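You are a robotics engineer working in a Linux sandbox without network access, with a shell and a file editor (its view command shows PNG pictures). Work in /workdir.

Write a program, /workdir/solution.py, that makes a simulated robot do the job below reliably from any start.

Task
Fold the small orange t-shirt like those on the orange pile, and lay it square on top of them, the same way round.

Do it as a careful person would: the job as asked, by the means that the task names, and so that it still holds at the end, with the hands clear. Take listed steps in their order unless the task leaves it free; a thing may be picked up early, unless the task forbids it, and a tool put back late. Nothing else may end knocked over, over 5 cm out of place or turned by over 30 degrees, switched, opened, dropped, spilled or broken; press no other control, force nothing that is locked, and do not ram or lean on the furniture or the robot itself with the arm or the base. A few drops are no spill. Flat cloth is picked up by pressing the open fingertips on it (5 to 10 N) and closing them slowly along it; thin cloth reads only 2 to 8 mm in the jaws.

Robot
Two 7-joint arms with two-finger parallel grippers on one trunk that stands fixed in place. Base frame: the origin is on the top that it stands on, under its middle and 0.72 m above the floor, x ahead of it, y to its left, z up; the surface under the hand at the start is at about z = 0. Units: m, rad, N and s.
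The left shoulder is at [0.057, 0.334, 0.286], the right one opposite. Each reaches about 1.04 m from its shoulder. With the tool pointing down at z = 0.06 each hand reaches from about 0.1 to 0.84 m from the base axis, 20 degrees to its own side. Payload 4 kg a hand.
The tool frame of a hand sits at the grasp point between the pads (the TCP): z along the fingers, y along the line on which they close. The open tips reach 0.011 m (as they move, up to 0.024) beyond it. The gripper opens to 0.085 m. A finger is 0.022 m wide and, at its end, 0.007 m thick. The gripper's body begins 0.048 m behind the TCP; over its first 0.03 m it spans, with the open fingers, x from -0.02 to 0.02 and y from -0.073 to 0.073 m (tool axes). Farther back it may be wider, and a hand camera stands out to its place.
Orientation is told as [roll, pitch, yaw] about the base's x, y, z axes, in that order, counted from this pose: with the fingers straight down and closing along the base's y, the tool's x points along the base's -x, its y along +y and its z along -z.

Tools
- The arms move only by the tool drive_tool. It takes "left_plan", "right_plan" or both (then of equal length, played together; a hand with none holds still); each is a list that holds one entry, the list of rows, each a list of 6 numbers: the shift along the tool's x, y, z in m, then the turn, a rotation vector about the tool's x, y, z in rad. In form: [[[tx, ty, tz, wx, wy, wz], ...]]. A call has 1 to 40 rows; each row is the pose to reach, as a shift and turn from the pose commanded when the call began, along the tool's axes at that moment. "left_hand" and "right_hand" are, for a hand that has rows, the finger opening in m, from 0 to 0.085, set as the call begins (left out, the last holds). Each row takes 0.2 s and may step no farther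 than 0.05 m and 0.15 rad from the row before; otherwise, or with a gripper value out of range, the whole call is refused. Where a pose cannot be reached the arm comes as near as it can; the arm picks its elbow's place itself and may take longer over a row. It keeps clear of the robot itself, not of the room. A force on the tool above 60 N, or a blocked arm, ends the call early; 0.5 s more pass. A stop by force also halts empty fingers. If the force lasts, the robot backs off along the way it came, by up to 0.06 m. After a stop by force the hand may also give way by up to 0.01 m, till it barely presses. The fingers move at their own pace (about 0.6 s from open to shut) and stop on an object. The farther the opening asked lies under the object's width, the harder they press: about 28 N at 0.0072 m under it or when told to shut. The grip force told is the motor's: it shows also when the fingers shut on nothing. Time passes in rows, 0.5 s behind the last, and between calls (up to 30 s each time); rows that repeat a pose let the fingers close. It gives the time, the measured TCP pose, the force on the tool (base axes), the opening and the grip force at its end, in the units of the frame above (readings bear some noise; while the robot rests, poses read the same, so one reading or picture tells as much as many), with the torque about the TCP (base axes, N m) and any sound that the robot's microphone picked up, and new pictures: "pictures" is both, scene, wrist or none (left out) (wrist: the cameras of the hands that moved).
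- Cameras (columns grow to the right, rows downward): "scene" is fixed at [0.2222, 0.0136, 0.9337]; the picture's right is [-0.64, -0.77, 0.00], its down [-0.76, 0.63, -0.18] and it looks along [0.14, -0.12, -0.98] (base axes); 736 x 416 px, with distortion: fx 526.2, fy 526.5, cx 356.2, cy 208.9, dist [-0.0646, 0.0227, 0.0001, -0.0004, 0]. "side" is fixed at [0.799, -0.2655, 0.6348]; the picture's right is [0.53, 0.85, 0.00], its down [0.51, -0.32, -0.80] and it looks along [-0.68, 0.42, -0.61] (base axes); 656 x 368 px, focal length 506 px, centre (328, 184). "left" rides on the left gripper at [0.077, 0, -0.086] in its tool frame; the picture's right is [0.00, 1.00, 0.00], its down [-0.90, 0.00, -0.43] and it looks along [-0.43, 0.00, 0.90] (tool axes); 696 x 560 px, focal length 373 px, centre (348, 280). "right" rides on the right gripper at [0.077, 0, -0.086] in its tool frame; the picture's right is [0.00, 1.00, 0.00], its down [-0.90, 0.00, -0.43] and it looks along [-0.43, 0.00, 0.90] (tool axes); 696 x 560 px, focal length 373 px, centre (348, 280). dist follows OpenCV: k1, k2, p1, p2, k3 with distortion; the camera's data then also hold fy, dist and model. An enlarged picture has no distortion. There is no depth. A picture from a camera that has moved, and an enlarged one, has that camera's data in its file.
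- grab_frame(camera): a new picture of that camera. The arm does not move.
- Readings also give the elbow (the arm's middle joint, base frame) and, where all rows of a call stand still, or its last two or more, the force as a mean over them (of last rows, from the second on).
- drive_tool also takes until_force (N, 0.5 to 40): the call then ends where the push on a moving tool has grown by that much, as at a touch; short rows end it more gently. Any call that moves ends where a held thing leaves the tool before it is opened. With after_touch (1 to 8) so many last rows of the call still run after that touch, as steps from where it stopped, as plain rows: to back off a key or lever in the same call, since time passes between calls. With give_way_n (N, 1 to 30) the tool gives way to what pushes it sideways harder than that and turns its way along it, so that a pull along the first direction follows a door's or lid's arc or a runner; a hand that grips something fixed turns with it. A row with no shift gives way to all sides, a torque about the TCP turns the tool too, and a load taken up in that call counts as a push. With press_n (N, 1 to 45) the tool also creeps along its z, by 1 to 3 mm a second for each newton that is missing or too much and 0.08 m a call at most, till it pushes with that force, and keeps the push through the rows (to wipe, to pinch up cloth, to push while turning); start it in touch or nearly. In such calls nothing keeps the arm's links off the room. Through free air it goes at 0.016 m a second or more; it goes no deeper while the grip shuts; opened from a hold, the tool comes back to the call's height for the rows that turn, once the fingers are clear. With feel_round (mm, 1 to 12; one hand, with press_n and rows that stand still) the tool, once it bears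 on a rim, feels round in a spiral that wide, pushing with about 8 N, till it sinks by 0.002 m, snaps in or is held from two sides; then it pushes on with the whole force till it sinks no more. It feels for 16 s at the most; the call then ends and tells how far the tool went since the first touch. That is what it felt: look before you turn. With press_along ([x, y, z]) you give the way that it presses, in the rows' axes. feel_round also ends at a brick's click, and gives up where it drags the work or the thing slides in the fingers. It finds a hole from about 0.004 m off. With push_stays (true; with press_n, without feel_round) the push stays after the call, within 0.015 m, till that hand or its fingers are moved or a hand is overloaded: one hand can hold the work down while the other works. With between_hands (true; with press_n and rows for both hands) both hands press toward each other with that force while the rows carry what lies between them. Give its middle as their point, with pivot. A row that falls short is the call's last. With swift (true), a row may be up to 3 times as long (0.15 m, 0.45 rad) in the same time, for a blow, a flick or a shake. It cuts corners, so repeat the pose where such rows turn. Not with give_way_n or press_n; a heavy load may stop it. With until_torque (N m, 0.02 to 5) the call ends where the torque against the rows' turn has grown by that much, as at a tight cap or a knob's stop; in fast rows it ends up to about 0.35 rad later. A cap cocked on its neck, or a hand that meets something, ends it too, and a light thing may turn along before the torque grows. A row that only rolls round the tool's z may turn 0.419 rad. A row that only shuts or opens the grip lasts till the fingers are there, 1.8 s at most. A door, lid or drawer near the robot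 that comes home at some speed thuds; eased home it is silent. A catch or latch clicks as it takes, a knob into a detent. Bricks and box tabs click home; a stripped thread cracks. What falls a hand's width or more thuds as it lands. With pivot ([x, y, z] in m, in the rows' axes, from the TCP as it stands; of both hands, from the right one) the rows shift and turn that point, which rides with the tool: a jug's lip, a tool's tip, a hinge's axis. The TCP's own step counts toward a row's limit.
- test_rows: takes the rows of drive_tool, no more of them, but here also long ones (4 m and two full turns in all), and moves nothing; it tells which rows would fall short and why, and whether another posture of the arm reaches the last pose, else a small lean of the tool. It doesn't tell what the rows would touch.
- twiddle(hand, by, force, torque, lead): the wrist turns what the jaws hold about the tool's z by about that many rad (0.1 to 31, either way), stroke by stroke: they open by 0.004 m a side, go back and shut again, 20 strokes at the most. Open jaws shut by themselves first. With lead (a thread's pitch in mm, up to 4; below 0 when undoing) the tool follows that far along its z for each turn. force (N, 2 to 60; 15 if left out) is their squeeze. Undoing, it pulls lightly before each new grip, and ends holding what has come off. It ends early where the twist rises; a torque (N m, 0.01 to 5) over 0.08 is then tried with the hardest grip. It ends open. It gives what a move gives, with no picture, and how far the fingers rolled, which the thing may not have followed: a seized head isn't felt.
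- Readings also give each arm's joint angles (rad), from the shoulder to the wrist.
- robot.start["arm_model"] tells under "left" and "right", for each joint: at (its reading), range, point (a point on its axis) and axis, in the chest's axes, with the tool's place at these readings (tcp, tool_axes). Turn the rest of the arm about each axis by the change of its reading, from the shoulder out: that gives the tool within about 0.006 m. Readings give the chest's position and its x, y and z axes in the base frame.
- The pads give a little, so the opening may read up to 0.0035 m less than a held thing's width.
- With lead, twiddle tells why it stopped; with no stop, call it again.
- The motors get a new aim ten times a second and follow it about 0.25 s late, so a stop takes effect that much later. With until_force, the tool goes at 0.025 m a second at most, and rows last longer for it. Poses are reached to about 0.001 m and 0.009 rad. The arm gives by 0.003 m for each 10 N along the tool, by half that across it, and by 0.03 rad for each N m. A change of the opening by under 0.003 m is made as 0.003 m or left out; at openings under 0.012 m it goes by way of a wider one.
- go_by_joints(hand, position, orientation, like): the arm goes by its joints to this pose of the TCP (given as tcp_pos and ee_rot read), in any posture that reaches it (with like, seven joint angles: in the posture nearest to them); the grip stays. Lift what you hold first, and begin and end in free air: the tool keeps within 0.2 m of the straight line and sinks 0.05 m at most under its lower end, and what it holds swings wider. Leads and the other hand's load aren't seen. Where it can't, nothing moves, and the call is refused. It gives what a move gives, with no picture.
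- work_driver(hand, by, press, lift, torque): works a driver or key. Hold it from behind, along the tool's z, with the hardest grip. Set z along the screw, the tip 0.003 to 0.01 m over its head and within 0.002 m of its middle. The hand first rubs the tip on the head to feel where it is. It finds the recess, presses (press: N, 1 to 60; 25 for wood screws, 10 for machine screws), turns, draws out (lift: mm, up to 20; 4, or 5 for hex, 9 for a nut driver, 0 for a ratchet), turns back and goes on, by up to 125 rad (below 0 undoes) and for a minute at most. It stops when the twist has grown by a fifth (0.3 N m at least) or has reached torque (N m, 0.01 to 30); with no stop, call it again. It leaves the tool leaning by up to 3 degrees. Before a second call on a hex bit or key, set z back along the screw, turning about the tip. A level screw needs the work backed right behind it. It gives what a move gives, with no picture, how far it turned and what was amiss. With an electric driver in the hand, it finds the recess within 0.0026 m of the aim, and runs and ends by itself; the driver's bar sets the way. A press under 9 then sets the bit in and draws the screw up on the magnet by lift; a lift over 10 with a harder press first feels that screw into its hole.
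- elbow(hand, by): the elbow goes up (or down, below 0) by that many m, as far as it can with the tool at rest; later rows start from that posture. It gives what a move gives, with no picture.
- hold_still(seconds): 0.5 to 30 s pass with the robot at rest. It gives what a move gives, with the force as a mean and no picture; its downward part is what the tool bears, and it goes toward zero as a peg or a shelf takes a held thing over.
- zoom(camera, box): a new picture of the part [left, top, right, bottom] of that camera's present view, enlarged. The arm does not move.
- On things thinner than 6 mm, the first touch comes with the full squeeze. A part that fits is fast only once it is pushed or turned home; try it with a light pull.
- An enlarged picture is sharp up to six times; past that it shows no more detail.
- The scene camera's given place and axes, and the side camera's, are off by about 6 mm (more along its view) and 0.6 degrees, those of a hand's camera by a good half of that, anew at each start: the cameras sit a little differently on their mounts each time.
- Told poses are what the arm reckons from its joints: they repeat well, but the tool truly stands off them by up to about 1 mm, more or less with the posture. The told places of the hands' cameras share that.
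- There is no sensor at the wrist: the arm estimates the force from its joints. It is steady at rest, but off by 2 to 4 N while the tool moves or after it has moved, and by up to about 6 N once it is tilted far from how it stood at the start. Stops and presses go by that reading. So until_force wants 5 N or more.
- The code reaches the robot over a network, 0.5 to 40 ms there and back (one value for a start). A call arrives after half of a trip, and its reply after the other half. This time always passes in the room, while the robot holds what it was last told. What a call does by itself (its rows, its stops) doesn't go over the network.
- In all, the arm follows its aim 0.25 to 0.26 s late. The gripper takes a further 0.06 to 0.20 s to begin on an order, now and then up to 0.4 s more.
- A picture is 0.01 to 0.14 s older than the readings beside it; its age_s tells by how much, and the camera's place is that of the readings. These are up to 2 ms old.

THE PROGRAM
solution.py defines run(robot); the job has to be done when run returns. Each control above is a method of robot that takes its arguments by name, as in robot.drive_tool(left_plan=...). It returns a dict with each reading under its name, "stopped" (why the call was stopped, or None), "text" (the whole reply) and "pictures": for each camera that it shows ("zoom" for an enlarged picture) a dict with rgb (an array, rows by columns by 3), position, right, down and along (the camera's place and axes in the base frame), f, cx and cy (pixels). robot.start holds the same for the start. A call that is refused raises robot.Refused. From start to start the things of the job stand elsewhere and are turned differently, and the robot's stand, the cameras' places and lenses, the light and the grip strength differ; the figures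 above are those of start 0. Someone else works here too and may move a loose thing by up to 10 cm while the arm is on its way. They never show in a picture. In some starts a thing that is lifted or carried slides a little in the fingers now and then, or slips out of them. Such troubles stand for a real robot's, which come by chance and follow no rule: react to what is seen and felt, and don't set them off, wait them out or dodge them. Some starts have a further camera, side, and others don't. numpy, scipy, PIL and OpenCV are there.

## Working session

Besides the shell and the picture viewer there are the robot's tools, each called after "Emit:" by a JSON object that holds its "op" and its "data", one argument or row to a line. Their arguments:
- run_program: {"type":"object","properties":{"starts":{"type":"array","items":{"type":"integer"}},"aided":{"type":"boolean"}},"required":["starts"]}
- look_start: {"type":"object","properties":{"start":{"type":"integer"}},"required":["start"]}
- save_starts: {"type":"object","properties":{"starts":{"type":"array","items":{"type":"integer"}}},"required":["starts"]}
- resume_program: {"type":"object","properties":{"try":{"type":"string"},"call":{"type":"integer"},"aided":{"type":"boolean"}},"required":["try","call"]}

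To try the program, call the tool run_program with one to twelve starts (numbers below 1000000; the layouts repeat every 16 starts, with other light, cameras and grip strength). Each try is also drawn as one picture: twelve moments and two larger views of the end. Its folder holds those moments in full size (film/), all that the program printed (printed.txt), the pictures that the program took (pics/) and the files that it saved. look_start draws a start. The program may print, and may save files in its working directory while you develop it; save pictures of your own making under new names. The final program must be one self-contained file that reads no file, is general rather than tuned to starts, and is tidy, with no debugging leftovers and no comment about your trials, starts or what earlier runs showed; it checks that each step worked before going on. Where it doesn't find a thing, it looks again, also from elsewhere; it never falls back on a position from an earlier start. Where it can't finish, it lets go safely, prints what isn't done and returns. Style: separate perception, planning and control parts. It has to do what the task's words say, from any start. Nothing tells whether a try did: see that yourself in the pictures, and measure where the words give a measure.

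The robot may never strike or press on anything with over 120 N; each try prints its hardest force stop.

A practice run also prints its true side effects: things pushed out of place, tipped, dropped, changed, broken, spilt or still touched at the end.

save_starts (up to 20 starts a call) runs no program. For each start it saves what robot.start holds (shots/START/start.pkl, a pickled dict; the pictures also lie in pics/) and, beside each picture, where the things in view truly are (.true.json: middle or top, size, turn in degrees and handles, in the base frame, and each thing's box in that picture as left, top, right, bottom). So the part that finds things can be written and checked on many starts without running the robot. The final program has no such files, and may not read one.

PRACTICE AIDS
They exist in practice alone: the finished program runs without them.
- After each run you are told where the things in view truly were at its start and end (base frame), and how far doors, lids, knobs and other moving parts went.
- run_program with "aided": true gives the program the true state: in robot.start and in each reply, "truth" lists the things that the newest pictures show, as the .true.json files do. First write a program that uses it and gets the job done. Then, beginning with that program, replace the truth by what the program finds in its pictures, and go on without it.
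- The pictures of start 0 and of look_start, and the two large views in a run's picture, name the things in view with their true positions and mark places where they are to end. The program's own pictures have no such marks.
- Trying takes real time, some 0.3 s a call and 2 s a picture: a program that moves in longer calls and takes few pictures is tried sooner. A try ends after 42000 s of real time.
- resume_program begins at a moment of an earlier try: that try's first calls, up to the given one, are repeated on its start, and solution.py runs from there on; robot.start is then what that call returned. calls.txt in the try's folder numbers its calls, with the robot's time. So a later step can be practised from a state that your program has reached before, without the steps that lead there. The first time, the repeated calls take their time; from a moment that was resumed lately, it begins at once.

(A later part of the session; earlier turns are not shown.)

```bash
cd /workdir/dev; head -250 s5_act.py
```

```text
# =========================================================================== control

class Hands:
    """Moves the arms, takes the pictures and feels whether cloth is held."""

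    def __init__(self, robot, planner):
        self.robot, self.planner, self.reading = robot, planner, robot.start
        self.at = {hand: self.measured(hand) for hand in HANDS}

    def measured(self, hand):
        axes = Rotation.from_euler("xyz", self.reading[hand + "_ee_rot"]).as_matrix() @ TOOL_DOWN
        return Way.of_tool(np.array(self.reading[hand + "_tcp_pos"]), axes)

    @property
    def joints(self):
        return {hand: np.array(self.reading[hand + "_joint angles"]) for hand in HANDS}

    def holds(self, hands, least=THIN.least):
        return all(least < self.reading[hand + "_width"] < 0.025 for hand in hands)

    def view(self, camera):
        balls = self.planner.balls(self.joints, {hand: self.reading[hand + "_width"] for hand in HANDS})
        return View(self.reading["pictures"][camera], *balls)

    def send(self, rows, opening, **options):
        """One call with these rows; gives how far the hands then are from each of them."""
        for hand, ways in rows.items():
            tcp, axes = tool_poses([self.at[hand]] + ways)
            turns = Rotation.from_matrix(axes[0].T @ axes[1:]).as_rotvec()
            options[hand + "_plan"] = [np.hstack([(tcp[1:] - tcp[0]) @ axes[0], turns]).tolist()]
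            if opening is not None:
                options[hand + "_hand"] = opening
        self.reading = self.robot.drive_tool(**options)
        now = {hand: self.measured(hand) for hand in rows}
        return np.max([[norm(way.tip - now[hand].tip) + 0.15 * abs(wrap(way.yaw - now[hand].yaw))
                        + 0.15 * norm(way.lean - now[hand].lean) for way in ways] for hand, ways in rows.items()], 0)

    def play(self, rows, opening=None, patience=0, **options):
        """Plays rows for one or both hands, and tells how many of them were reached. `patience` is how often to go
        on from a row that has fallen a little short."""
        count, done = len(next(iter(rows.values()))), 0
        while done < count:
            lead = in_rows({hand: [self.at[hand], ways[done]] for hand, ways in rows.items()})
            batch = {hand: (lead[hand] + ways[done + 1:])[:40] for hand, ways in rows.items()}
            misses = self.send(batch, opening, **options)
            arrived = not self.reading["stopped"] and misses[-1] < 0.022
            reached = len(misses) - 1 if arrived else int(np.argmin(misses))
            for hand, ways in batch.items():
                goal, now = ways[reached], self.measured(hand)
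                self.at[hand] = goal if arrived else now.but(yaw=goal.yaw + wrap(now.yaw - goal.yaw))
            done += max(0, reached + 1 - len(next(iter(lead.values()))))
            patience -= not arrived
            if not arrived and (patience < 0 or self.reading["stopped"] or misses[reached] > 0.035):
                return done
            done += 1
        return count

    def drive(self, routes, opening=None, **options):
        rows = in_rows({hand: [self.at[hand]] + list(route) for hand, route in routes.items()})
        return self.play(rows, opening, **options) == len(next(iter(rows.values())))

    def by_joints(self, hand, way, posture):
        """Goes to a pose by the joints; tells whether the robot found a way."""
        if np.abs(posture - self.joints[hand]).max() < 0.02:
            return True
        (tcp,), (axes,) = tool_poses([way])
        try:
            self.reading = self.robot.go_by_joints(
                hand=hand, position=tcp.tolist(), like=posture.tolist(),
                orientation=Rotation.from_matrix(axes @ TOOL_DOWN).as_euler("xyz").tolist())
        except self.robot.Refused:
            return False
        self.at[hand] = self.measured(hand)
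        if self.reading["stopped"] or norm(self.at[hand].tip - way.tip) > 0.01:
            raise Setback(f"the {hand} arm was stopped on its way")
        self.at[hand] = way
        return True

    def by_rows(self, hand, way, posture):
        return self.drive({hand: self.planner.glide(hand, self.at[hand], way, self.joints, posture)[0]}, patience=4)

    def jump(self, hand, way, posture):
        """Goes by the joints, and tells whether it got there. Close to its own parts the robot finds no such way;
        the hand then goes by its place at the side, and by rows where it must."""
        if self.by_joints(hand, way, posture):
            return True
        aside = self.planner.parked(hand, self.joints)
        if not self.by_joints(hand, *aside):
            self.by_rows(hand, *aside)
        if self.by_joints(hand, way, posture):
            return True
        back, like = self.planner.glide(hand, way, aside[0].but(yaw=way.yaw), {**self.joints, hand: posture}, posture)
        self.by_joints(hand, back[-1], like)
        return self.by_rows(hand, way, posture)

    def travel(self, goals):
        """Brings both hands to their goals. If one is kept from its goal, the other makes way and goes after it."""
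        hand = next((move[0] for move in self.planner.sequence(goals, self.joints) if not self.jump(*move)), None)
        if hand:
            other = OTHER[hand]
            moves = (other, *self.planner.parked(other, self.joints)), (hand, *goals[hand]), (other, *goals[other])
            if not all(self.jump(*move) for move in moves):
                self.planner.barred[hand].append(goals[hand][0].tip)
                raise Setback(f"the {hand} arm found no way")

    def look(self, wanted, height, not_from=()):
        """Looks at points of the table with the camera of one hand; gives that hand and its view."""
        hand, goals = self.planner.viewpoint(wanted, height, self.joints, not_from)
        self.travel(goals)
        self.drive({hand: [self.at[hand]]}, OPEN, pictures="wrist")
        return hand, self.view(hand)

    def look_beside(self, hand):
        """A second view from a little to the side, with the camera turned as before."""
        here, arm = self.at[hand], self.planner.arms[hand]
        ways = [here.but(xy=here.tip[:2] + side * 0.13 * left_of(heading(here.yaw))) for side in (-1, 1)]
        cost = lambda way: arm.follow(self.joints[hand][None], in_rows({hand: [here, way]})[hand])[1][0]
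        self.drive({hand: [min(ways, key=lambda way: cost(way) + self.planner.strain(hand, way.tip[:2]))]})
        self.drive({hand: [self.at[hand]]}, pictures="wrist")
        return self.view(hand)

    def hover(self, plan):
        """Brings the hands over the spots that they are to pinch; gives their views."""
        self.travel({hand: (plan.approach[hand], plan.postures[hand]) if hand in plan.approach
                     else self.planner.parked(hand, self.joints) for hand in HANDS})
        for hand, way in plan.over.items():
            self.at[hand] = self.at[hand].but(yaw=way.yaw + wrap(self.at[hand].yaw - way.yaw))
        if not self.drive({hand: [way] for hand, way in plan.over.items()}, plan.grip.bite, pictures="wrist"):
            raise Setback("the hands did not get over the cloth")
        return {hand: self.view(hand) for hand in plan.over}

    def pinch(self, spots, grip):
        """Presses the open fingertips on the cloth and closes them along it."""
        bite = grip.bite
        depth = {hand: way.tip[2] + 0.001 + 0.009 * np.sin(norm(way.lean)) for hand, way in spots.items()}
        pressed = lambda hand: spots[hand].but(z=depth[hand] - fingertip_drop(bite), step=0.012)
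        if not self.drive({hand: [way.but(z=way.tip[2] + 0.05), way.but(z=way.tip[2] + 0.02), pressed(hand)]
                           for hand, way in spots.items()}):
            raise Setback("the fingers did not get down to the cloth")
        for _ in range(4):
            light = [hand for hand in spots if self.reading[hand + "_wrist_force"][2] < 3.0]
            if light:
                depth.update({hand: depth[hand] - 0.002 for hand in light})
                self.drive({hand: [pressed(hand)] for hand in light})
        self.drive({hand: [way.but(z=depth[hand])] * 2 for hand, way in spots.items()}, 0.0)
        if not self.holds(spots, grip.least):
            raise Setback("the pinch caught too little cloth")

    def carry(self, routes):
        """Follows the routes with the cloth, and feels for it where it hangs and at the end. After a slip or a stop
        high up, it is brought back down the same way."""
        rows = in_rows({hand: [self.at[hand]] + route for hand, route in routes.items()})
        heights = np.array([way.tip[2] for way in next(iter(rows.values()))])
        hung = np.flatnonzero(heights > heights.max() - 1e-6)[-1] + 1
        done = 0
        for stop in [hung, len(heights)] if heights.max() > 0.22 else [len(heights)]:
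            done += self.play({hand: ways[done:stop] for hand, ways in rows.items()}, patience=8)
            held = self.holds(routes)
            if done == stop and held:
                continue
            if held and not self.reading["stopped"]:
                for hand, ways in rows.items():
                    self.planner.barred[hand].append(ways[done].tip)
            if done > 1 and heights[done - 1] > heights[-1] + 0.06:
                self.drive({hand: ways[done - 1::-1] for hand, ways in rows.items()}, patience=8)
            raise Setback("the arms did not get through" if held else "the cloth slipped from the fingers")

    def let_go(self, hands):
        """Opens the fingers a little and lifts them clear, from wherever they are."""
        for _ in range(3):
            if self.drive({hand: [self.at[hand]] * 2 + [self.at[hand].but(z=max(self.at[hand].tip[2], HOVER))]
                           for hand in hands}, LOOSE):
                return

    def carry_out(self, plan):
        try:
            self.pinch(plan.pinch, plan.grip)
            self.carry(plan.carry)
        except Exception:
            self.let_go(plan.pinch)
            raise
        if not self.drive({hand: [self.at[hand]] * 2 + ways for hand, ways in plan.retreat.items()}, LOOSE):
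            self.let_go(plan.pinch)


LAY_OUT, FOLD_SIDE, FOLD_HEM, TRANSFER = "lay it out", "fold a side in", "fold the hem up", "lay it on the pile"
# A planned step: its name, its plan, and the kind of hold or the side that it takes.
Step = namedtuple("Step", "name plan detail", defaults=[None])


class Job:
    """Looks, picks the next step from what is seen, and has the hands take it."""
    STEPS, ATTEMPT = 50, 14      # how many steps the job may take, and how many a fresh attempt needs
    SEARCH = [(0.35, 0.0), (0.35, 0.4), (0.35, -0.4), (0.6, 0.2), (0.6, -0.2), (0.12, 0.18), (0.12, -0.18),
              (0.1, 0.6), (0.1, -0.6)]
    SHIFTS = np.array([(0.0, 0.0), (0.04, 0.04), (-0.04, -0.04)])        # for more looks at the pile

    def __init__(self, robot):
        self.table = TableTop()
        self.planner = Planner(robot.start, self.table)
        self.hands = Hands(robot, self.planner)
        self.steps_left, self.done = self.STEPS, False
        self.pile = None
        self.sites = []              # the places at which the shirt can be folded
        self.angle = None            # how the shirt is turned, from the first fold on
        self.folded = []             # the sides that have been folded in since it lay flat
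        self.misses = 0              # how often in a row the hands have failed to take a step
        self.expected = None         # points that the shirt is expected to cover
        self.last_ends = []          # where the hands last let go
        self.holds = []              # the kinds of hold by which it has been laid out
        self.refused = 0             # how often it lay flat, but not well enough to be folded
        self.on_pile = False         # whether it has been laid on the pile, or has fallen there
        self.doubted = False         # whether the last step was given up on a closer look
        self.leads = []
        for camera in sorted(robot.start["pictures"], key=lambda name: (name in HANDS, name == "scene")):
            view = self.hands.view(camera)
            self.table.update(from_above([view]))
            self.leads += [patch for patch in patches_on(from_above([view], 0.02)) if norm(patch.shape.middle) < 0.85]

    # ----------------------------------------------------------------------- looking

    def spots_to_search(self, liking):
        spots = []
        for spot in [patch.shape.middle for patch in sorted(self.leads, key=liking)] + list(np.array(self.SEARCH)):
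            if all(norm(spot - other) > 0.1 for other in spots):
                spots.append(spot)
        return spots

    def measure_pile(self, spot):
        hand, view = self.hands.look(spot + disc(0.17, 0.04), 0.3)
        return Pile([view, self.hands.look_beside(hand)], spot)

    def find_pile(self):
        spots = self.spots_to_search(lambda patch: (patch.print_at is None, -patch.shape.area))
        spots = (list(self.pile.box.middle + self.SHIFTS) if self.pile else []) + spots
        for _ in range(len(spots) + 3):
            if not spots:
                break
            try:
                pile = self.measure_pile(spots.pop(0))
            except Setback:
                continue
            if pile.top < 0.018:         # a single shirt
                continue
            if pile.seen.whole and pile.box:
                if self.pile and norm(pile.box.middle - self.pile.box.middle) > 0.03:
                    self.sites = []
                self.pile = pile
```

```bash
cd /workdir/dev; tail -n +251 s5_act.py; cat wrap.py c1.py
```

```text
                return
            spots.insert(0 if not pile.seen.whole else len(spots), pile.seen.shape.middle)
        raise Setback("the pile was not found")

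    def survey(self, wanted):
        """The shirt as seen from above, with more looks while a part of it is out of sight; or None."""
        views, patch = [], None
        while len(views) < 3 and (not views or (patch and not patch.whole)):
            height = np.clip(0.9 * np.ptp(wanted, axis=0).max(), 0.32, 0.46)
            views.insert(0, self.hands.look(wanted, height, [view.position for view in views])[1])
            if np.mean(views[0].labels_at(self.pile.box.inside[None], self.pile.top) == TABLE) > 0.05:
                self.find_pile()
            labels = from_above(views, pile=self.pile)
            patch = next((patch for patch in patches_on(labels) if patch.shape.area > 0.012), None)
            if patch and not patch.whole:
                wanted = (patch.cut[::4, None] + disc(0.06, 0.04)).reshape(-1, 2)
                if len(views) == 1:
                    wanted = np.vstack([wanted[::3], evenly(patch.shape.outline, 0.02)])
        if self.angle is None:
            self.table.update(labels, patch)
        return patch

    def find_shirt(self):
        spots = [spot for spot in self.spots_to_search(lambda patch: -patch.shape.area)
                 if self.pile.box.beyond(spot) > 0.02]
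        for wanted in [self.expected] * (self.expected is not None) + [spot + disc(0.26, 0.05) for spot in spots]:
            patch = self.survey(wanted)
            if patch:
                self.expected = patch.shape.middle + disc(0.26, 0.05)
                return patch
        self.on_pile = True
        raise Setback("the shirt was not found on the table")

    def still_there(self, plan, patch, views):
        """Whether the hovering hands see the cloth where the survey saw it."""
        steps = np.arange(-0.06, 0.06, 0.003)
        for hand, view in views.items():
            points = plan.pinch[hand].tip[:2] + np.stack(np.meshgrid(steps, steps), -1)
            labels, inside = view.labels_at(points, 0.004), patch.shape.distance(points)
            missing, extra = (labels == TABLE) & (inside < -0.012), (labels == CLOTH) & (inside > 0.016)
            if np.mean(missing | (extra & (self.pile.box.beyond(points) > 0.03))) > 0.06:
                return False
        return True

    def lies_square(self, stack):
        """Whether the top shirt of this stack lies square on the pile that was measured before."""
        frame = self.pile.box.frame
        top, (before, after) = Box(stack.seen.shape, frame.angle), (frame.local(p.seen.shape.outline) for p in (self.pile, stack))
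        overhang = np.array([before.min(0) - after.min(0), after.max(0) - before.max(0)])
        aside, along = frame.local(stack.print_at) - frame.local(self.pile.print_at) - [0, PRINT_SHIFT]
        larger, turn = overhang.sum(0).max(), abs(wrap(top.frame.angle - frame.angle))
        print(f"on the pile: print off by {1000 * aside:.0f} and {1000 * along:.0f} mm, larger by {1000 * larger:.0f} mm, "
              f"overhang {1000 * overhang.max():.0f} mm, sticking out {1000 * top.sticks_out:.0f} mm, "
              f"turned {np.degrees(turn):.0f} degrees")
        return (stack.top > self.pile.top + 0.012 and abs(aside) < 0.02 and abs(along) < 0.025 and larger < 0.027
                and overhang.max() < 0.024 and top.sticks_out < 0.015 and turn < 0.12)

    # ----------------------------------------------------------------------- deciding

    @property
    def folder(self):
        return Folder(self.planner, self.pile, self.hands.joints)

    @property
    def tucked(self):
        """Whether the sleeves hung down when the shirt was last laid out."""
        return self.holds[-1:] == ["hem"]

    def folding_sites(self):
        """The places at which the shirt can be folded. If there is none, more is asked of the arms."""
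        self.sites = self.sites or self.folder.sites(SNUG)
        if not self.sites:
            self.planner.barred = {hand: [] for hand in HANDS}
            self.sites = self.folder.sites(TIGHT)
        return self.sites

    def next_fold(self, patch):
        """The step that follows the folds made so far, or None if the shirt does not lie as they should leave it."""
        shape, folder = patch.shape, self.folder
        box = Box(shape, self.angle)
        if patch.print_at is not None or self.misses > 4 or not self.folded:
            return None
        if len(self.folded) > 1 and box.filled > 0.8 and box.sticks_out < 0.025:
            self.angle, wider = box.frame.angle, box.width - self.pile.box.width
            if abs(box.length - LENGTH) < 0.04 and -0.022 < wider < 0.02:
                return Step(FOLD_HEM, folder.hem(box.frame, end_points(shape, box, HEM_MARGIN)))
            if abs(box.length - folder.length) < 0.022 and -0.016 < wider < 0.028:
                self.find_pile()
                return Step(TRANSFER, self.folder.transfer(box.frame, box.length, end_points(shape, box, PACKET_MARGIN)))
        side = self.folded[0]
        frame, crease = half_folded(shape, self.angle, side, folder.width / 2) or (None, None)
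        if frame and len(self.folded) < 3:
            self.angle = frame.angle
            return Step(FOLD_SIDE, folder.side_of(shape, frame, -side, self.tucked, crease), -side)
        return None

    def first_fold(self, patch, frame, misfit):
        """The fold of one side if the shirt lies flat on its face where it can be folded, else None.
        Each time that it is laid out anew for a small fault, a little more is let pass."""
        if misfit > 0.025 or patch.print_at is not None:
            return None
        lenience, folder = min(self.refused, 3), self.folder
        steps = [Step(FOLD_SIDE, folder.side_of(patch.shape, frame, side, self.tucked), side) for side in (1, -1)]
        fair = min([site.cost for site in self.folding_sites()], default=np.inf) + 15 + 6 * lenience
        if misfit > 0.013 + 0.004 * lenience or not all(step.plan for step in steps) or self.misses > 3 \
                or folder.cost(frame, SNUG + 1 + lenience) >= fair:
            self.refused += 1
            return None
        self.angle, self.refused, self.folded = frame.angle, 0, []
        return max(steps, key=lambda step: step.plan.cost)

    def in_a_row(self, kind):
        return len(list(itertools.takewhile(kind.__eq__, reversed(self.holds))))

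    def lay_step(self, choices, middle):
        """The step for the first of these choices of holds that the arms can carry out and have not failed at twice."""
        failed = self.misses // 2 % max(1, len(choices))
        for holds in choices[failed:] + choices[:failed]:
            sites = self.folding_sites() if holds[0].final else []
            candidates = [candidate for hold in holds
                          for candidate in lay_candidates(hold, middle, self.planner, self.hands.joints, sites)]
            plan = self.planner.best(candidates, self.hands.joints, EASY if holds[0].pattern is None else SNUG)
            if plan:
                return Step(LAY_OUT, plan, holds[0].kind)
        raise Setback("no hold on the shirt is within reach")

    def next_lay(self, patch, collar, hem):
        """The best way to lift the shirt and lay it out again. The shoulders leave the sleeves smoothest, but a flat
        shirt is turned over by its hem, since its collar would flop back."""
        area, face_up, known = patch.shape.area, patch.print_at is not None, []
        if collar.score > np.interp(area, (0.055, 0.065, 0.088, 0.1), (1.0, 0.85, 0.5, 0.34)):
            known.append((collar.score + 0.4 - 0.3 * self.in_a_row("collar") - 0.7 * (face_up and area > 0.115), "collar", collar))
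        if hem.score > np.interp(area, (0.06, 0.09), (0.8, 0.58)):
            known.append((hem.score - 0.2 * self.in_a_row("hem"), "hem", hem))
        known = sorted((choice for choice in known if choice[0] > 0.2), key=lambda choice: -choice[0])
        if all(kind in ("collar", "hem") for kind in ([None] * 7 + self.holds)[-7:]):
            known = []
        choices = [final_holds(kind, part, face_up) for _, kind, part in known]
        choices += [passing_holds(kind, part) for _, kind, part in known]
        return self.lay_step(choices + blind_holds(patch.shape, self.last_ends, self.in_a_row("tip"))[:6], patch.shape.middle)

    def next_step(self, patch):
        if self.angle is not None:
            step = self.next_fold(patch)
            if step and step.plan:
                return step
            self.angle, self.holds = None, []
        collar, hem = find_collar(patch.shape), find_hem(patch.shape)
        frame, misfit = body_frame(patch.shape, (collar, hem))
        if misfit < 0.03 and collar.score < 0.5:
            collar = collar_by_body(patch.shape, frame)
        return self.first_fold(patch, frame, misfit) or self.next_lay(patch, collar, hem)

    # ----------------------------------------------------------------------- doing

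    def carry_out(self, step):
        """Takes the planned step, and notes where the shirt should lie after it."""
        name, plan, detail = step
        if self.misses > 2:
            plan.grip = plan.grip._replace(least=THIN.least)
        if name == LAY_OUT:
            self.holds.append(detail)
        self.hands.carry_out(plan)
        self.misses = 0
        self.last_ends, self.on_pile = [way.tip[:2] for way in plan.release.values()], name == TRANSFER
        start, end = (np.mean([way.tip[:2] for way in ways.values()], 0) for ways in (plan.pinch, plan.release))
        if name == LAY_OUT:
            hung = np.mean([route[-len(DESCENT)].tip[:2] for route in plan.carry.values()], 0)
            self.expected = end + 0.36 * (hung - end) + disc(0.28, 0.05)
        elif name == FOLD_SIDE:
            self.folded.append(detail)
        elif name == FOLD_HEM:
            self.expected = end + 0.17 * (start - end) + disc(0.17, 0.04)

    def work_on_table(self):
        patch = self.find_shirt()
        step = self.next_step(patch)
        print(step.name)
        self.misses += 1
        views = self.hands.hover(step.plan)
        self.doubted = not self.doubted and not self.still_there(step.plan, patch, views)
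        if self.doubted:
            raise Setback("the shirt has been moved")
        self.carry_out(step)

    def look_at_stack(self):
        """The pile with the shirt on it, or None if no print shows there."""
        for shift in self.SHIFTS:
            try:
                return self.measure_pile(self.pile.box.middle + shift)
            except Setback as trouble:
                print("setback:", trouble)
        return None

    def take_off_pile(self, stack):
        """Lifts the shirt off the pile by a spot well inside the pile's edges."""
        print("take it off the pile")
        box, self.angle, self.holds = self.pile.box, None, []
        spot = box.middle if stack is None else box.middle + np.clip(stack.seen.shape.middle - box.middle, -0.03, 0.03)
        seat = self.pile.top + 0.006 - 0.003 * min(self.misses, 2)
        step = self.lay_step([[Hold.by_tip(spot, axis, seat)] for axis in box.frame.axes], box.middle)
        self.misses += 1
        self.on_pile = self.misses < 4
        self.hands.hover(step.plan)
        self.carry_out(step)

    def step(self):
        """Takes one step. A shirt that lies badly on the pile is taken off only while another attempt can be made."""
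        self.steps_left -= 1
        if self.pile is None:
            self.find_pile()
        if not self.on_pile:
            return self.work_on_table()
        stack = self.look_at_stack()
        self.done = stack is not None and self.lies_square(stack)
        if self.done or self.steps_left < self.ATTEMPT:
            self.steps_left = 0
        else:
            self.take_off_pile(stack)

    def run(self):
        while self.steps_left > 0:
            try:
                self.step()
            except Exception as trouble:        # whatever went wrong, the next step begins with a fresh look
                print("setback:", trouble)
                self.sites = []
        return self.done


def run(robot):
    print("done" if Job(robot).run() else "not done: the shirt does not lie neatly folded and square on the pile")


# ---- development logging
import pickle, time, traceback
def _log(kind, **data):
    with open("log.pkl", "ab") as f:
        pickle.dump({"kind": kind, **data}, f)
def _pic(p):
    return {**{k: v for k, v in p.items() if k != "rgb"}, "jpg": cv2.imencode(".jpg", np.ascontiguousarray(p["rgb"][..., ::-1]), [1, 95])[1]}
def _way(w):
    return np.r_[w.tip, w.yaw, w.lean]
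class _Robot:
    def __init__(self, robot):
        self.robot, self.start, self.Refused, self.n, self.truth, self.film = robot, robot.start, robot.Refused, 0, robot.start.get("truth"), False
    def __getattr__(self, name):
        def call(**k):
            if self.film and name == "drive_tool" and "pictures" not in k and len((k.get("left_plan") or k["right_plan"])[0]) > 8:
                k["pictures"] = "both"
            try:
                r = getattr(self.robot, name)(**k)
            except self.Refused as e:
                _log("refused", name=name, text=str(e), args=k)
                raise
            self.n += 1
            self.truth = r.get("truth") or self.truth
            _log("call", name=name, n=self.n, args=k, r={a: b for a, b in r.items() if a not in ("pictures", "text")},
                 pics={c: _pic(p) for c, p in (r.get("pictures") or {}).items()})
            return r
        return call
def run(robot):
    t0 = time.time()
    robot = _Robot(robot)
    _log("start", r={a: b for a, b in robot.start.items() if a not in ("pictures", "text")})
    if not robot.start["pictures"]:
        robot.start = {**robot.start, "pictures": {**robot.grab_frame(camera="scene")["pictures"]}}
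    job = Job(robot)
    decide, carry_out, measure, take_off, names = job.next_step, job.hands.carry_out, job.measure_pile, job.take_off_pile, []
    def seen(outline, print_at=None, whole=True):
        _log("seen", n=robot.n, outline=outline, print_at=print_at, whole=whole, truth=robot.truth, angle=job.angle,
             free=np.packbits(job.table.to_rim > 0), t=job.hands.reading["time_s"], clock=time.time() - t0)
    def spy_step(patch):
        t = time.process_time()
        seen(patch.shape.outline, patch.print_at, patch.whole)
        step = name, plan, detail = decide(patch)
        names.append(detail if name == LAY_OUT else name)
        print("#" + names[-1])
        _log("plan", name=name, short=names[-1], cost=plan.cost, cpu=time.process_time() - t, refused=job.refused, grip=tuple(plan.grip),
             routes={h: np.array([_way(w) for w in [plan.pinch[h]] + plan.carry[h]]) for h in plan.pinch})
        return step
    def spy_take_off(stack):
        seen(job.pile.box.rim())
        _log("plan", name="off", short="off", routes={})
        if not TAKE_OFF:
            raise StopIteration
        take_off(stack)
    def spy_carry(plan):
        robot.film = True
        try:
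            carry_out(plan)
        finally:
            robot.film = False
    def spy_pile(spot):
        p = measure(spot)
        _log("pile", n=robot.n, top=p.top, print_at=p.print_at, outline=p.seen.shape.outline, truth=robot.truth,
             box=p.box and (p.box.frame.origin, p.box.frame.angle, p.box.width, p.box.length, p.box.sticks_out))
        return p
    job.next_step, job.hands.carry_out, job.measure_pile, job.take_off_pile = spy_step, spy_carry, spy_pile, spy_take_off
    import io, contextlib
    out = io.StringIO()
    with contextlib.redirect_stdout(out):
        try:
            configure(job, int(round(robot.start["left_tcp_pos"][0] * 1e4)) + int(round(robot.start["right_tcp_pos"][2] * 1e4)))
            for k in range(CAP):
                late = time.time() - t0 - 60 * MINUTES
                if late > 0 and (job.angle is None or late > 2100) and not job.on_pile:
                    patch = job.find_shirt()
                    seen(patch.shape.outline, patch.print_at, patch.whole)
                    break
                try:
                    job.step()
                    if job.steps_left <= 0:
                        print("DONE" if job.done else "GAVE UP")
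                        break
                except (Setback, robot.Refused) as trouble:
                    _log("setback", text=str(trouble), n=robot.n)
                    print("setback:", trouble)
                    job.sites = []
        except StopIteration:
            pass
        except Exception:
            print("EXC", traceback.format_exc()[-400:])
    _log("end", text=out.getvalue())
    lines = [l for l in out.getvalue().splitlines() if l not in (LAY_OUT, FOLD_SIDE, FOLD_HEM, TRANSFER)]
    for a, b in ((FOLD_SIDE, "S"), (FOLD_HEM, "H"), (TRANSFER, "T"), ("#", ""), ("setback: the", "!"), ("take it off the pile", "off"),
                 ("on the pile: print off by", "p"), (" mm", ""), ("overhang", "o"), ("larger by", "l"), ("sticking out", "s"), (" degrees", "")):
        lines = [l.replace(a, b) for l in lines]
    print(" | ".join(lines)[-600:])
CAP, MINUTES, TAKE_OFF = 40, 220, True
def configure(job, key):
    pass
```

```bash
cd /workdir/dev; cat s3_arm.py
```

```text
# =========================================================================== planning: the arms

HAND_BALLS = (((0, 0, -0.24), 0.05), ((0, 0, -0.17), 0.05), ((0, 0, -0.11), 0.048), ((0, 0.035, -0.06), 0.032),
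              ((0, -0.035, -0.06), 0.032), ((0, 0, 0), 0.022), ((0.077, 0, -0.095), 0.035),
              ((0.06, 0.025, -0.16), 0.035), ((0.06, -0.025, -0.16), 0.035))
POST_BALLS = [((0, 0, 0.02), 0.055), ((0.035, 0, 0.075), 0.045), ((-0.03, 0, 0.075), 0.05)] + [
    ((-0.25 * z, 0, z), 0.035) for z in np.arange(0.12, 0.9, 0.05)]


class Arm:
    """Kinematics of one arm, for many postures at once."""

    def __init__(self, start, hand):
        model = start["arm_model"][hand]
        chest, axes = np.array(start["chest position"]), np.array(start["chest axes"])
        self.zero, self.limits = np.array(model["at"]), np.array(model["range"])
        self.points = np.array(model["point"]) @ axes + chest
        self.axes = np.array([unit(a) for a in np.array(model["axis"]) @ axes])
        self.tcp = np.array(model["tcp"]) @ axes + chest
        self.tool = (np.array(model["tool_axes"]) @ axes).T
        self.cross = np.array([np.cross(np.eye(3), a) for a in self.axes])
        self.shoulder = self.points[1]
        self.side = np.sign(self.shoulder[1])

    def forward(self, q):
        """TCP, tool axes, joint points and joint axes."""
        turn, shift = np.broadcast_to(np.eye(3), (len(q), 3, 3)), np.zeros((len(q), 3))
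        points, axes = [], []
        for i in range(7):
            point = turn @ self.points[i] + shift
            points.append(point)
            axes.append(turn @ self.axes[i])
            d = (q[:, i] - self.zero[i])[:, None, None]
            turn = turn @ (np.eye(3) + np.sin(d) * self.cross[i] + (1 - np.cos(d)) * (self.cross[i] @ self.cross[i]))
            shift = point - turn @ self.points[i]
        return turn @ self.tcp + shift, turn @ self.tool, np.stack(points, 1), np.stack(axes, 1)

    def solve(self, q, tcp, tool, rounds):
        """Least joint steps toward a pose, within the limits; gives the postures and their misses."""
        low, high = self.limits[:, 0] + 0.02, self.limits[:, 1] - 0.02
        for k in range(rounds + 1):
            place, now, points, axes = self.forward(q)
            error = np.hstack([tcp - place, Rotation.from_matrix(tool @ now.transpose(0, 2, 1)).as_rotvec()])
            miss = norm(error[:, :3]) + 0.2 * norm(error[:, 3:])
            if k == rounds:
                return q, miss
            jacobian = np.concatenate([np.cross(axes, place[:, None] - points), axes], 2)
            for _ in range(2):
                square = jacobian.transpose(0, 2, 1) @ jacobian + 1e-4 * np.eye(6)
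                step = (jacobian @ np.linalg.solve(square, error[..., None]))[..., 0]
                stuck = ((q <= low) & (step < 0)) | ((q >= high) & (step > 0))
                if not stuck.any():
                    break
                jacobian = jacobian * ~stuck[..., None]
            step /= np.maximum(1, np.abs(step).max(1, keepdims=True) / 0.6)
            q = np.clip(q + step, low, high)

    def postures(self, way):
        """Different elbow-up postures that reach a pose."""
        tcp, tool = tool_poses([way])
        bearing = -self.side * angle_of(tcp[0] - self.shoulder)
        seeds = np.array([[bearing + 1.2 * swing, 0.5, swing, 1.7, -0.4 * swing, 1.1, roll]
                          for swing in (-1.7, -1.2, -0.8, -0.4, 0.0, 0.5, 1.0) for roll in (-2.2, 0.0, 2.2)])
        seeds[:, 0] = wrap(seeds[:, 0])
        q, miss = self.solve(np.clip(seeds, *self.limits.T), tcp, tool, 16)
        q = q[miss < 0.002]
        return q[np.unique(np.round(q / 0.3), axis=0, return_index=True)[1]]

    def follow(self, q, rows):
        """Postures along the rows (posture, row, joint) and a cost that grows near the limits."""
        track, worst = [], np.zeros(len(q))
        for tcp, tool in zip(*tool_poses(rows)):
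            new, miss = self.solve(q, tcp, tool, 2)
            worst = np.maximum(worst, miss + 0.02 * excess(np.abs(new - q).max(1), 0.45))
            track.append(new)
            q = new
        track = np.stack(track, 1)
        room = np.minimum(track - self.limits[:, 0], self.limits[:, 1] - track).min(1)
        return track, 13 * (excess(0.3, room) ** 2).sum(1) + 1000 * excess(worst, 0.002)

    def leans(self, tip, leans):
        """A rough cost of reaching a point with each of these leans, and points along the arm (lean, point, 3)."""
        upper, fore = norm(self.points[3] - self.shoulder), norm(self.points[5] - self.points[3])
        angle = norm(leans)[:, None]
        fingers = np.hstack([leans * np.sinc(angle / np.pi), -np.cos(angle)])
        wrist = tip - (norm(self.tcp - self.points[5]) + TIP) * fingers
        reach = norm(wrist - self.shoulder)[:, None]
        out = (wrist - self.shoulder) / reach
        up = [0.0, 0.0, 1.0] - out[:, 2:] * out
        along = np.minimum(upper, (upper ** 2 + reach ** 2 - fore ** 2) / (2 * reach))
        elbow = self.shoulder + along * out + np.sqrt(excess(upper ** 2, along ** 2)) * up / norm(up)[:, None]
        bend = np.arccos(np.clip(((wrist - elbow) * fingers).sum(1) / norm(wrist - elbow), -1, 1))
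        strain = (excess(reach[:, 0], 0.69) + excess(0.275, reach[:, 0]) + 0.3 * excess(bend, 1.75)
                  + excess(0.08, norm((wrist - self.shoulder)[:, :2])))
        points = [tip - 0.12 * fingers, tip - 0.22 * fingers] + [wrist + s * (elbow - wrist) for s in (0, 0.3, 0.6, 1)]
        points += [self.shoulder + s * (elbow - self.shoulder) for s in (0.55, 0.28)]
        return 60 * strain + 2 * angle[:, 0] + 2 * angle[:, 0] ** 2, np.stack(points, 1)

    def body(self, q):
        """Balls that cover the arm and its hand: centres (..., ball, 3) and radii."""
        tcp, tool, points, _ = self.forward(q.reshape(-1, 7))
        shoulder, elbow, wrist = points[:, 1], points[:, 3], points[:, 5]
        balls = [(shoulder + s * (elbow - shoulder), 0.055) for s in (0.3, 0.55, 0.8, 1.0)]
        balls += [(elbow + s * (wrist - elbow), 0.052) for s in (0.25, 0.5, 0.75, 1.0)]
        balls += [(tcp + tool @ np.array(offset), radius) for offset, radius in HAND_BALLS]
        centres = np.stack([b[0] for b in balls], 1)
        return centres.reshape(q.shape[:-1] + centres.shape[1:]), np.array([b[1] for b in balls])


HOVER = 0.15         # the height from which a hand comes down on cloth
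APART = 0.26         # how far apart the hands are where each can move by its joints
OPEN, LOOSE = 0.085, 0.024       # the fingers' opening for looking and for letting go
EASY, SNUG, TIGHT = 10.0, 13.0, 16.0     # limits for the cost of a plan
# How cloth is pinched at an edge: the opening, how far inside the edge its middle lies, the tilt that brings the outer
# finger down beside a thick edge, and the least that the jaws must then hold.
Grip = namedtuple("Grip", "bite inset tilt least")
THIN, THICK = Grip(0.032, 0.008, 0.0, 0.001), Grip(0.04, 0.013, 0.1, 0.0036)
THING_HEIGHT = 0.05  # how high the other things on the table are taken to be
LOW_BALLS = np.array([(0, 0.024, 0, 0.016), (0, -0.024, 0, 0.016), (0, 0.035, -0.06, 0.028), (0, -0.035, -0.06, 0.028),
                      (0.077, 0, -0.095, 0.03)])
LEANS = disc(1.05, 0.06)
GAZE = unit([-0.19, 0.0, 0.98])      # the middle of what a hand's camera sees past the fingers, in tool axes
EYE, EYE_AXES = np.array([0.077, 0.0, -0.086]), np.array([[0.0, 1.0, 0.0], [-0.9, 0.0, -0.43], [-0.43, 0.0, 0.9]])


def least_gap(centres, radii, other_centres, other_radii):
    """The least gap between two sets of balls at each moment."""
    return (norm(centres[..., :, None, :] - other_centres[..., None, :, :])
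            - radii[:, None] - other_radii).min((-1, -2))


def crowding(gap):
    return (excess(0.025, gap) / 0.012) ** 2 + 1500 * excess(-0.003, gap)


# Routes by hand from a pinch to a release, with their cost and, if any, a function for the cost of later steps.
Candidate = namedtuple("Candidate", "cost routes sequel", defaults=[None])


class Plan:
    """Routes for the hands, and the postures in which to begin them. Each route runs: clear of the other hand,
    over the spot, pinch, ..., release, off the cloth, up, clear of the other hand."""

    def __init__(self, cost, routes, postures):
        self.cost, self.postures, self.grip = cost, postures, THIN
        self.approach, self.over, self.pinch, self.release = (
            {hand: route[k] for hand, route in routes.items()} for k in (0, 1, 2, -4))
        self.carry = {hand: route[3:-3] for hand, route in routes.items()}
        self.retreat = {hand: route[-3:] for hand, route in routes.items()}


class Planner:
    """Finds postures and leans with which the arms can follow routes and keep clear of the robot."""

    def __init__(self, start, table):
        self.table = table
        self.arms = {hand: Arm(start, hand) for hand in HANDS}
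        self.barred = {hand: [] for hand in HANDS}       # places that a hand has failed to reach
        fixed = POST_BALLS + [(at_height(arm.shoulder, z), 0.055) for arm in self.arms.values()
                              for z in (0.03, 0.09, 0.15, 0.21, 0.27)]
        self.fixed = np.array([ball[0] for ball in fixed], float), np.array([ball[1] for ball in fixed])

    def balls(self, joints, openings):
        """Balls that cover all of the robot that can get into a picture."""
        parts = [self.fixed]
        for hand, arm in self.arms.items():
            centres, radii = arm.body(joints[hand])
            tcp, tool = arm.forward(joints[hand][None])[:2]
            fingers = np.array([(0, side * (openings[hand] / 2 + out), z, radius) for side in (-1, 1) for out, z, radius
                                in ((0.004, 0.008, 0.016), (0.006, -0.006, 0.017), (0.008, -0.022, 0.02))])
            solid = radii > 0.025
            parts += [(centres[solid], radii[solid]), (tcp[0] + fingers[:, :3] @ tool[0].T, fingers[:, 3])]
        return np.vstack([part[0] for part in parts]), np.concatenate([part[1] for part in parts])

    def beside_robot(self, points):
        """How far points of the table lie from the robot's fixed parts."""
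        low = self.fixed[0][:, 2] < 0.3
        return (norm(points[..., None, :2] - self.fixed[0][low, :2]) - self.fixed[1][low]).min(-1)

    def strain(self, hand, points):
        """A rough cost of pinching cloth at these points."""
        away, across = (norm(points - self.arms[name].shoulder[:2]) for name in (hand, OTHER[hand]))
        return ((excess(0.26, away) / 0.05) ** 2 + (excess(away, 0.68) / 0.07) ** 2 + (excess(0.18, across) / 0.035) ** 2
                + (excess(0.135, norm(points - [0.03, 0.0])) / 0.02) ** 2 + (excess(0.0, points[..., 0]) / 0.05) ** 2)

    def pair_strain(self, left, right):
        crossed = excess(right[..., 1] - left[..., 1], 0) / (0.3 * norm(left - right))
        return self.strain("left", left) + self.strain("right", right) + crossed ** 2

    def posture_cost(self, hand, track):
        """Cost of the arm's nearness to the robot's fixed parts, the table and barred places; and its balls."""
        centres, radii = self.arms[hand].body(track)
        gap = least_gap(centres[..., 2:, :], radii[2:], *self.fixed).min(1)
        low = excess(0.45, centres[..., 3, 2].min(1)) + excess(0.18, centres[..., 7, 2].min(1))
        barred = sum(norm(centres - place).min((1, 2)) < 0.06 for place in self.barred[hand][-5:])
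        return crowding(gap) + 10 * low + 2 * barred, centres, radii

    def clutter(self, rows):
        """Cost of the hand's nearness to other things and to the table's edge, where it is down at the table."""
        rows = [way for way in rows if way.tip[2] < 0.028]
        if not rows:
            return 0.0
        tcp, tool = tool_poses(rows)
        centres = tcp[:, None] + LOW_BALLS[:, :3] @ tool.transpose(0, 2, 1)
        gap = np.maximum(centres[..., 2] - THING_HEIGHT, self.table.clearance(centres[..., :2])) - LOW_BALLS[:, 3]
        room = self.table.room(np.array([way.tip[:2] for way in rows]))
        short = np.array([excess(0.005, gap.min()), excess(0.022, room.min())])
        return ((short / 0.004) ** 2 + 1500 * excess(short, 0.009)).sum()

    def options(self, hand, rows, now, limit):
        """The best few ways to follow rows, with the hand either way round: (cost, flip, posture, balls)."""
        arm, found = self.arms[hand], []
        for flip in (0.0, np.pi):
            flipped = [way.but(yaw=way.yaw + flip) for way in rows]
            clutter = self.clutter(flipped)
            postures = arm.postures(flipped[0]) if clutter < limit else []
            if len(postures):
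                track, cost = arm.follow(postures, flipped)
                extra, centres, radii = self.posture_cost(hand, track[:, ::2])
                cost += extra + clutter + 0.05 * np.abs(postures - now).max(1)
                found += [(cost[i], flip, postures[i], (centres[i], radii)) for i in np.argsort(cost)[:6]]
        return [option for option in found if option[0] < limit]

    def cramping(self, points):
        """A rough cost of the nearness to the robot's fixed parts, for points along an arm from its hand on."""
        return crowding(least_gap(points[:, :6], np.full(6, 0.05), *self.fixed))

    def shortlist(self, hand, way, pinching=False):
        """The leans that best bring a pose into reach, their rough costs, and points along the arm for each.
        For a pinch, both fingers stay level."""
        leans = np.outer(np.arange(-10, 11) * 0.06, heading(way.yaw)) if pinching else LEANS
        cost, points = self.arms[hand].leans(way.tip, leans)
        for count in (70, 500):
            some = np.argsort(cost)[:count]
            crowded = cost[some] + self.cramping(points[some])
            if crowded.min() < cost[some].max():
                break
        few = np.argsort(crowded)[:70]
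        return leans[some[few]], crowded[few], points[some[few]]

    def leaning(self, ways, pinching=False, margin=0.015):
        """Poses for one or both hands with the least leans that bring them into reach and keep the arms apart."""
        shortlists = [self.shortlist(hand, way, pinching) for hand, way in ways.items()]
        if len(ways) == 1 or norm(ways["left"].tip - ways["right"].tip) > 0.45:
            picks = [np.argmin(cost) for _, cost, _ in shortlists]
        else:
            (_, cost_a, points_a), (_, cost_b, points_b) = shortlists
            apart = cdist(points_a.reshape(-1, 3), points_b.reshape(-1, 3))
            gap = apart.reshape(points_a.shape[:2] + points_b.shape[:2]).min(1).min(2) - 0.11
            picks = np.unravel_index(np.argmin(cost_a[:, None] + cost_b + crowding(gap - margin)), gap.shape)
        return {hand: way.but(lean=leans[pick] + pinching * way.lean)
                for (hand, way), (leans, _, _), pick in zip(ways.items(), shortlists, picks)}

    def parting(self, hand, way, other):
        """Poses to which a hand can draw away from the other one, each with a rough cost."""
        away = angle_of(way.tip - other.tip)
        moves = [np.zeros(2)] + [far * heading(away + turn) for far in (0.08, 0.16) for turn in (-0.8, 0.0, 0.8)]
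        ways = [way.but(xy=way.tip[:2] + move) for move in moves]
        costs, points = zip(*[(cost[0], points[0]) for _, cost, points in (self.shortlist(hand, way) for way in ways)])
        passing = self.cramping((points + points[0]) / 2)
        return [(cost + 20 * excess(0.08, self.beside_robot(way.tip)) + 10 * move @ move, way)
                for cost, way, move in zip(costs + passing, ways, moves)]

    def rising(self, ways):
        """The poses over the hands' places: straight above them, and from there clear of each other."""
        above = {hand: way.but(z=HOVER + excess(way.tip[2], 0.03)) for hand, way in ways.items()}
        if len(ways) == 1 or norm(ways["left"].tip - ways["right"].tip) > APART:
            return [above, above]
        pairs = itertools.product(*(self.parting(hand, way, above[OTHER[hand]]) for hand, way in above.items()))
        pair = min(pairs, key=lambda pair: pair[0][0] + pair[1][0] + 60 * excess(APART, norm(pair[0][1].tip - pair[1][1].tip)))
        return [above, self.leaning({hand: way for hand, (_, way) in zip(above, pair)})]

    def plan(self, routes, joints, limit, margin=0.015):
        """The plan for these routes, or None. If the arms crowd each other, they are leant farther apart."""
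        stations = [self.leaning(dict(zip(routes, ways)), k == 0, margin) for k, ways in enumerate(zip(*routes.values()))]
        stations = self.rising(stations[0])[::-1] + stations + self.rising(stations[-1])
        leant = {hand: [station[hand] for station in stations] for hand in routes}
        rows, choices = in_rows({hand: route[:1] + route for hand, route in leant.items()}), []
        tips = [np.array([way.tip for way in ways]) for ways in rows.values()]
        snag = (excess(0.035, self.beside_robot(np.linspace(tips[0], tips[-1], 7)).min()) / 0.025) ** 2
        for hand in HANDS:
            if hand in rows:
                choices.append(self.options(hand, rows[hand], joints[hand], limit))
            else:
                posture = self.parked(hand, joints)[1]
                choices.append([(0.0, 0.0, posture, self.arms[hand].body(posture))])
            if not choices[-1]:
                return None
        cost, pair = min(((a[0] + b[0] + crowding(least_gap(*a[3], *b[3]).min()), (a, b))
                          for a, b in itertools.product(*choices)), key=lambda choice: choice[0])
        chosen = dict(zip(HANDS, pair))
        cost += snag + sum(2 * norm(route[2].lean) for route in leant.values())
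        turned = {hand: [way.but(yaw=way.yaw + chosen[hand][1]) for way in route] for hand, route in leant.items()}
        plans = [Plan(cost, turned, {hand: chosen[hand][2] for hand in HANDS})] * int(cost < limit)
        if len(routes) == 2 and margin < 0.09 and -0.05 < least_gap(*pair[0][3], *pair[1][3]).min() < 0.008:
            plans += filter(None, [self.plan(routes, joints, limit, margin + 0.04)])
        return min(plans, key=lambda plan: plan.cost, default=None)

    def best(self, candidates, joints, limit):
        """The best plan among candidates, or None if none costs less than the limit."""
        best, found = None, 0
        for candidate in sorted(candidates, key=lambda candidate: candidate.cost)[:50]:
            if best and (candidate.cost + 0.4 > best.cost or found > 9):
                break
            plan = self.plan(candidate.routes, joints, limit)
            if plan:
                found += 1
                plan.cost += candidate.cost
                if candidate.sequel and (best is None or plan.cost < best.cost):
                    plan.cost += candidate.sequel()
                best = plan if best is None or plan.cost < best.cost else best
        return best

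    def nearest(self, hand, way, now):
        """The best posture for one pose: (cost, posture)."""
        arm = self.arms[hand]
        postures = arm.postures(way)
        if not len(postures):
            return np.inf, now
        cost = (arm.follow(postures, [way])[1] + self.posture_cost(hand, postures[:, None])[0]
                + 0.1 * np.abs(postures - now).max(1) + 0.02 * np.abs(postures - now).sum(1))
        return cost.min(), postures[np.argmin(cost)]

    def parked(self, hand, joints):
        """A pose out of the other hand's way, and its posture."""
        arm = self.arms[hand]
        spot = arm.shoulder[:2] + [0.29, 0.12 * arm.side]
        tcp, tool = arm.forward(joints[hand][None])[:2]
        now = Way.of_tool(tcp[0], tool[0])
        if norm(now.tip - at_height(spot, 0.28)) < 0.03:
            return now, joints[hand]
        ways = [Way(spot, 0.28, now.yaw + turn) for turn in (0.0, -1.2, 1.2)]
        costs, postures = zip(*[self.nearest(hand, way, joints[hand]) for way in ways])
        return ways[np.argmin(costs)], postures[np.argmin(costs)]

    def glide(self, hand, start, goal, joints, like):
        """The route between two poses that best keeps clear of the robot and ends near this posture; and the posture
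        at its end."""
        arm, other, found = self.arms[hand], self.arms[OTHER[hand]].body(joints[OTHER[hand]]), []
        for ahead, up, turns in itertools.product((0.0, 0.12, 0.25), (0.0, 0.1), (-1, 0, 1)):
            end = goal.but(yaw=start.yaw + wrap(goal.yaw - start.yaw) + 2 * np.pi * turns)
            via = start.toward(end, 0.5)
            route = [self.leaning({hand: via.but(xy=via.tip[:2] + [ahead, 0], z=via.tip[2] + up)})[hand], end]
            (track,), (cost,) = arm.follow(joints[hand][None], in_rows({hand: [start] + route})[hand])
            centres, radii = arm.body(track)
            gaps = np.array([least_gap(centres[:, 2:], radii[2:], *self.fixed), least_gap(centres, radii, *other)])
            cost += crowding(gaps - 0.015).mean() + np.abs(track[-1] - like).max() + ahead + up
            found.append((cost, route, track[-1]))
        return min(found, key=lambda choice: choice[0])[1:]

    def viewpoint(self, wanted, height, joints, not_from=()):
        """The hand that can best look at these points of the table, and goals (pose, posture) for both hands."""
        spot, found = (wanted.min(0) + wanted.max(0)) / 2, []
        rest = {hand: self.parked(hand, joints) for hand in HANDS}
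        for hand, yaw in itertools.product(HANDS, np.arange(8) * np.pi / 4):
            way = Way(spot, height, yaw)
            for _ in range(8):
                way = self.leaning({hand: way})[hand]
                (tcp,), (tool,) = tool_poses([way])
                eye, gaze = tcp + tool @ EYE, tool @ GAZE
                miss = spot - (eye - gaze * eye[2] / min(gaze[2], -0.3))[:2]
                way = way.but(xy=way.tip[:2] + 0.5 * miss)
            cost, posture = self.nearest(hand, way, joints[hand])
            goals = {**rest, hand: (way, posture)}
            postures = {name: goal[1] for name, goal in goals.items()}
            rays = at_height(wanted, 0.0) - eye
            x, y, z = EYE_AXES @ tool.T @ rays.T
            lost = (np.abs(x) > 0.88 * z) | (y < -0.72 * z) | (y > 0.7 * z) | behind_balls(
                eye, rays / norm(rays)[:, None], *self.balls(postures, dict.fromkeys(HANDS, OPEN)))
            gap = least_gap(*self.arms["left"].body(postures["left"]), *self.arms["right"].body(postures["right"]))
            cost += 15 * lost.mean() + 4 * (norm(eye[:2] - spot) / eye[2]) ** 2 + crowding(gap)
            found.append((cost + sum(20 * excess(0.15, norm(eye - used)) for used in not_from), hand, goals))
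        return min(found, key=lambda choice: choice[0])[1:]

    def sequence(self, goals, joints):
        """Moves (hand, pose, posture) that bring both arms to their goals and keep them clear of each other."""
        aside = {hand: self.parked(hand, joints) for hand in HANDS}
        found = []
        for parked in ((), HANDS[:1], HANDS[1:], HANDS, HANDS[::-1]):
            for order in (HANDS, HANDS[::-1]):
                moves = [(hand, *aside[hand]) for hand in parked] + [(hand, *goals[hand]) for hand in order]
                now, gap = dict(joints), 0.02
                for hand, _, posture in moves:
                    track = now[hand] + np.linspace(0, 1, 20)[2:, None] * (posture - now[hand])
                    other = self.arms[OTHER[hand]].body(now[OTHER[hand]])
                    gap = min(gap, least_gap(*self.arms[hand].body(track), *other).min())
                    now[hand] = posture
                found.append((0.003 * len(parked) - gap, moves))
        return min(found, key=lambda choice: choice[0])[1]
```

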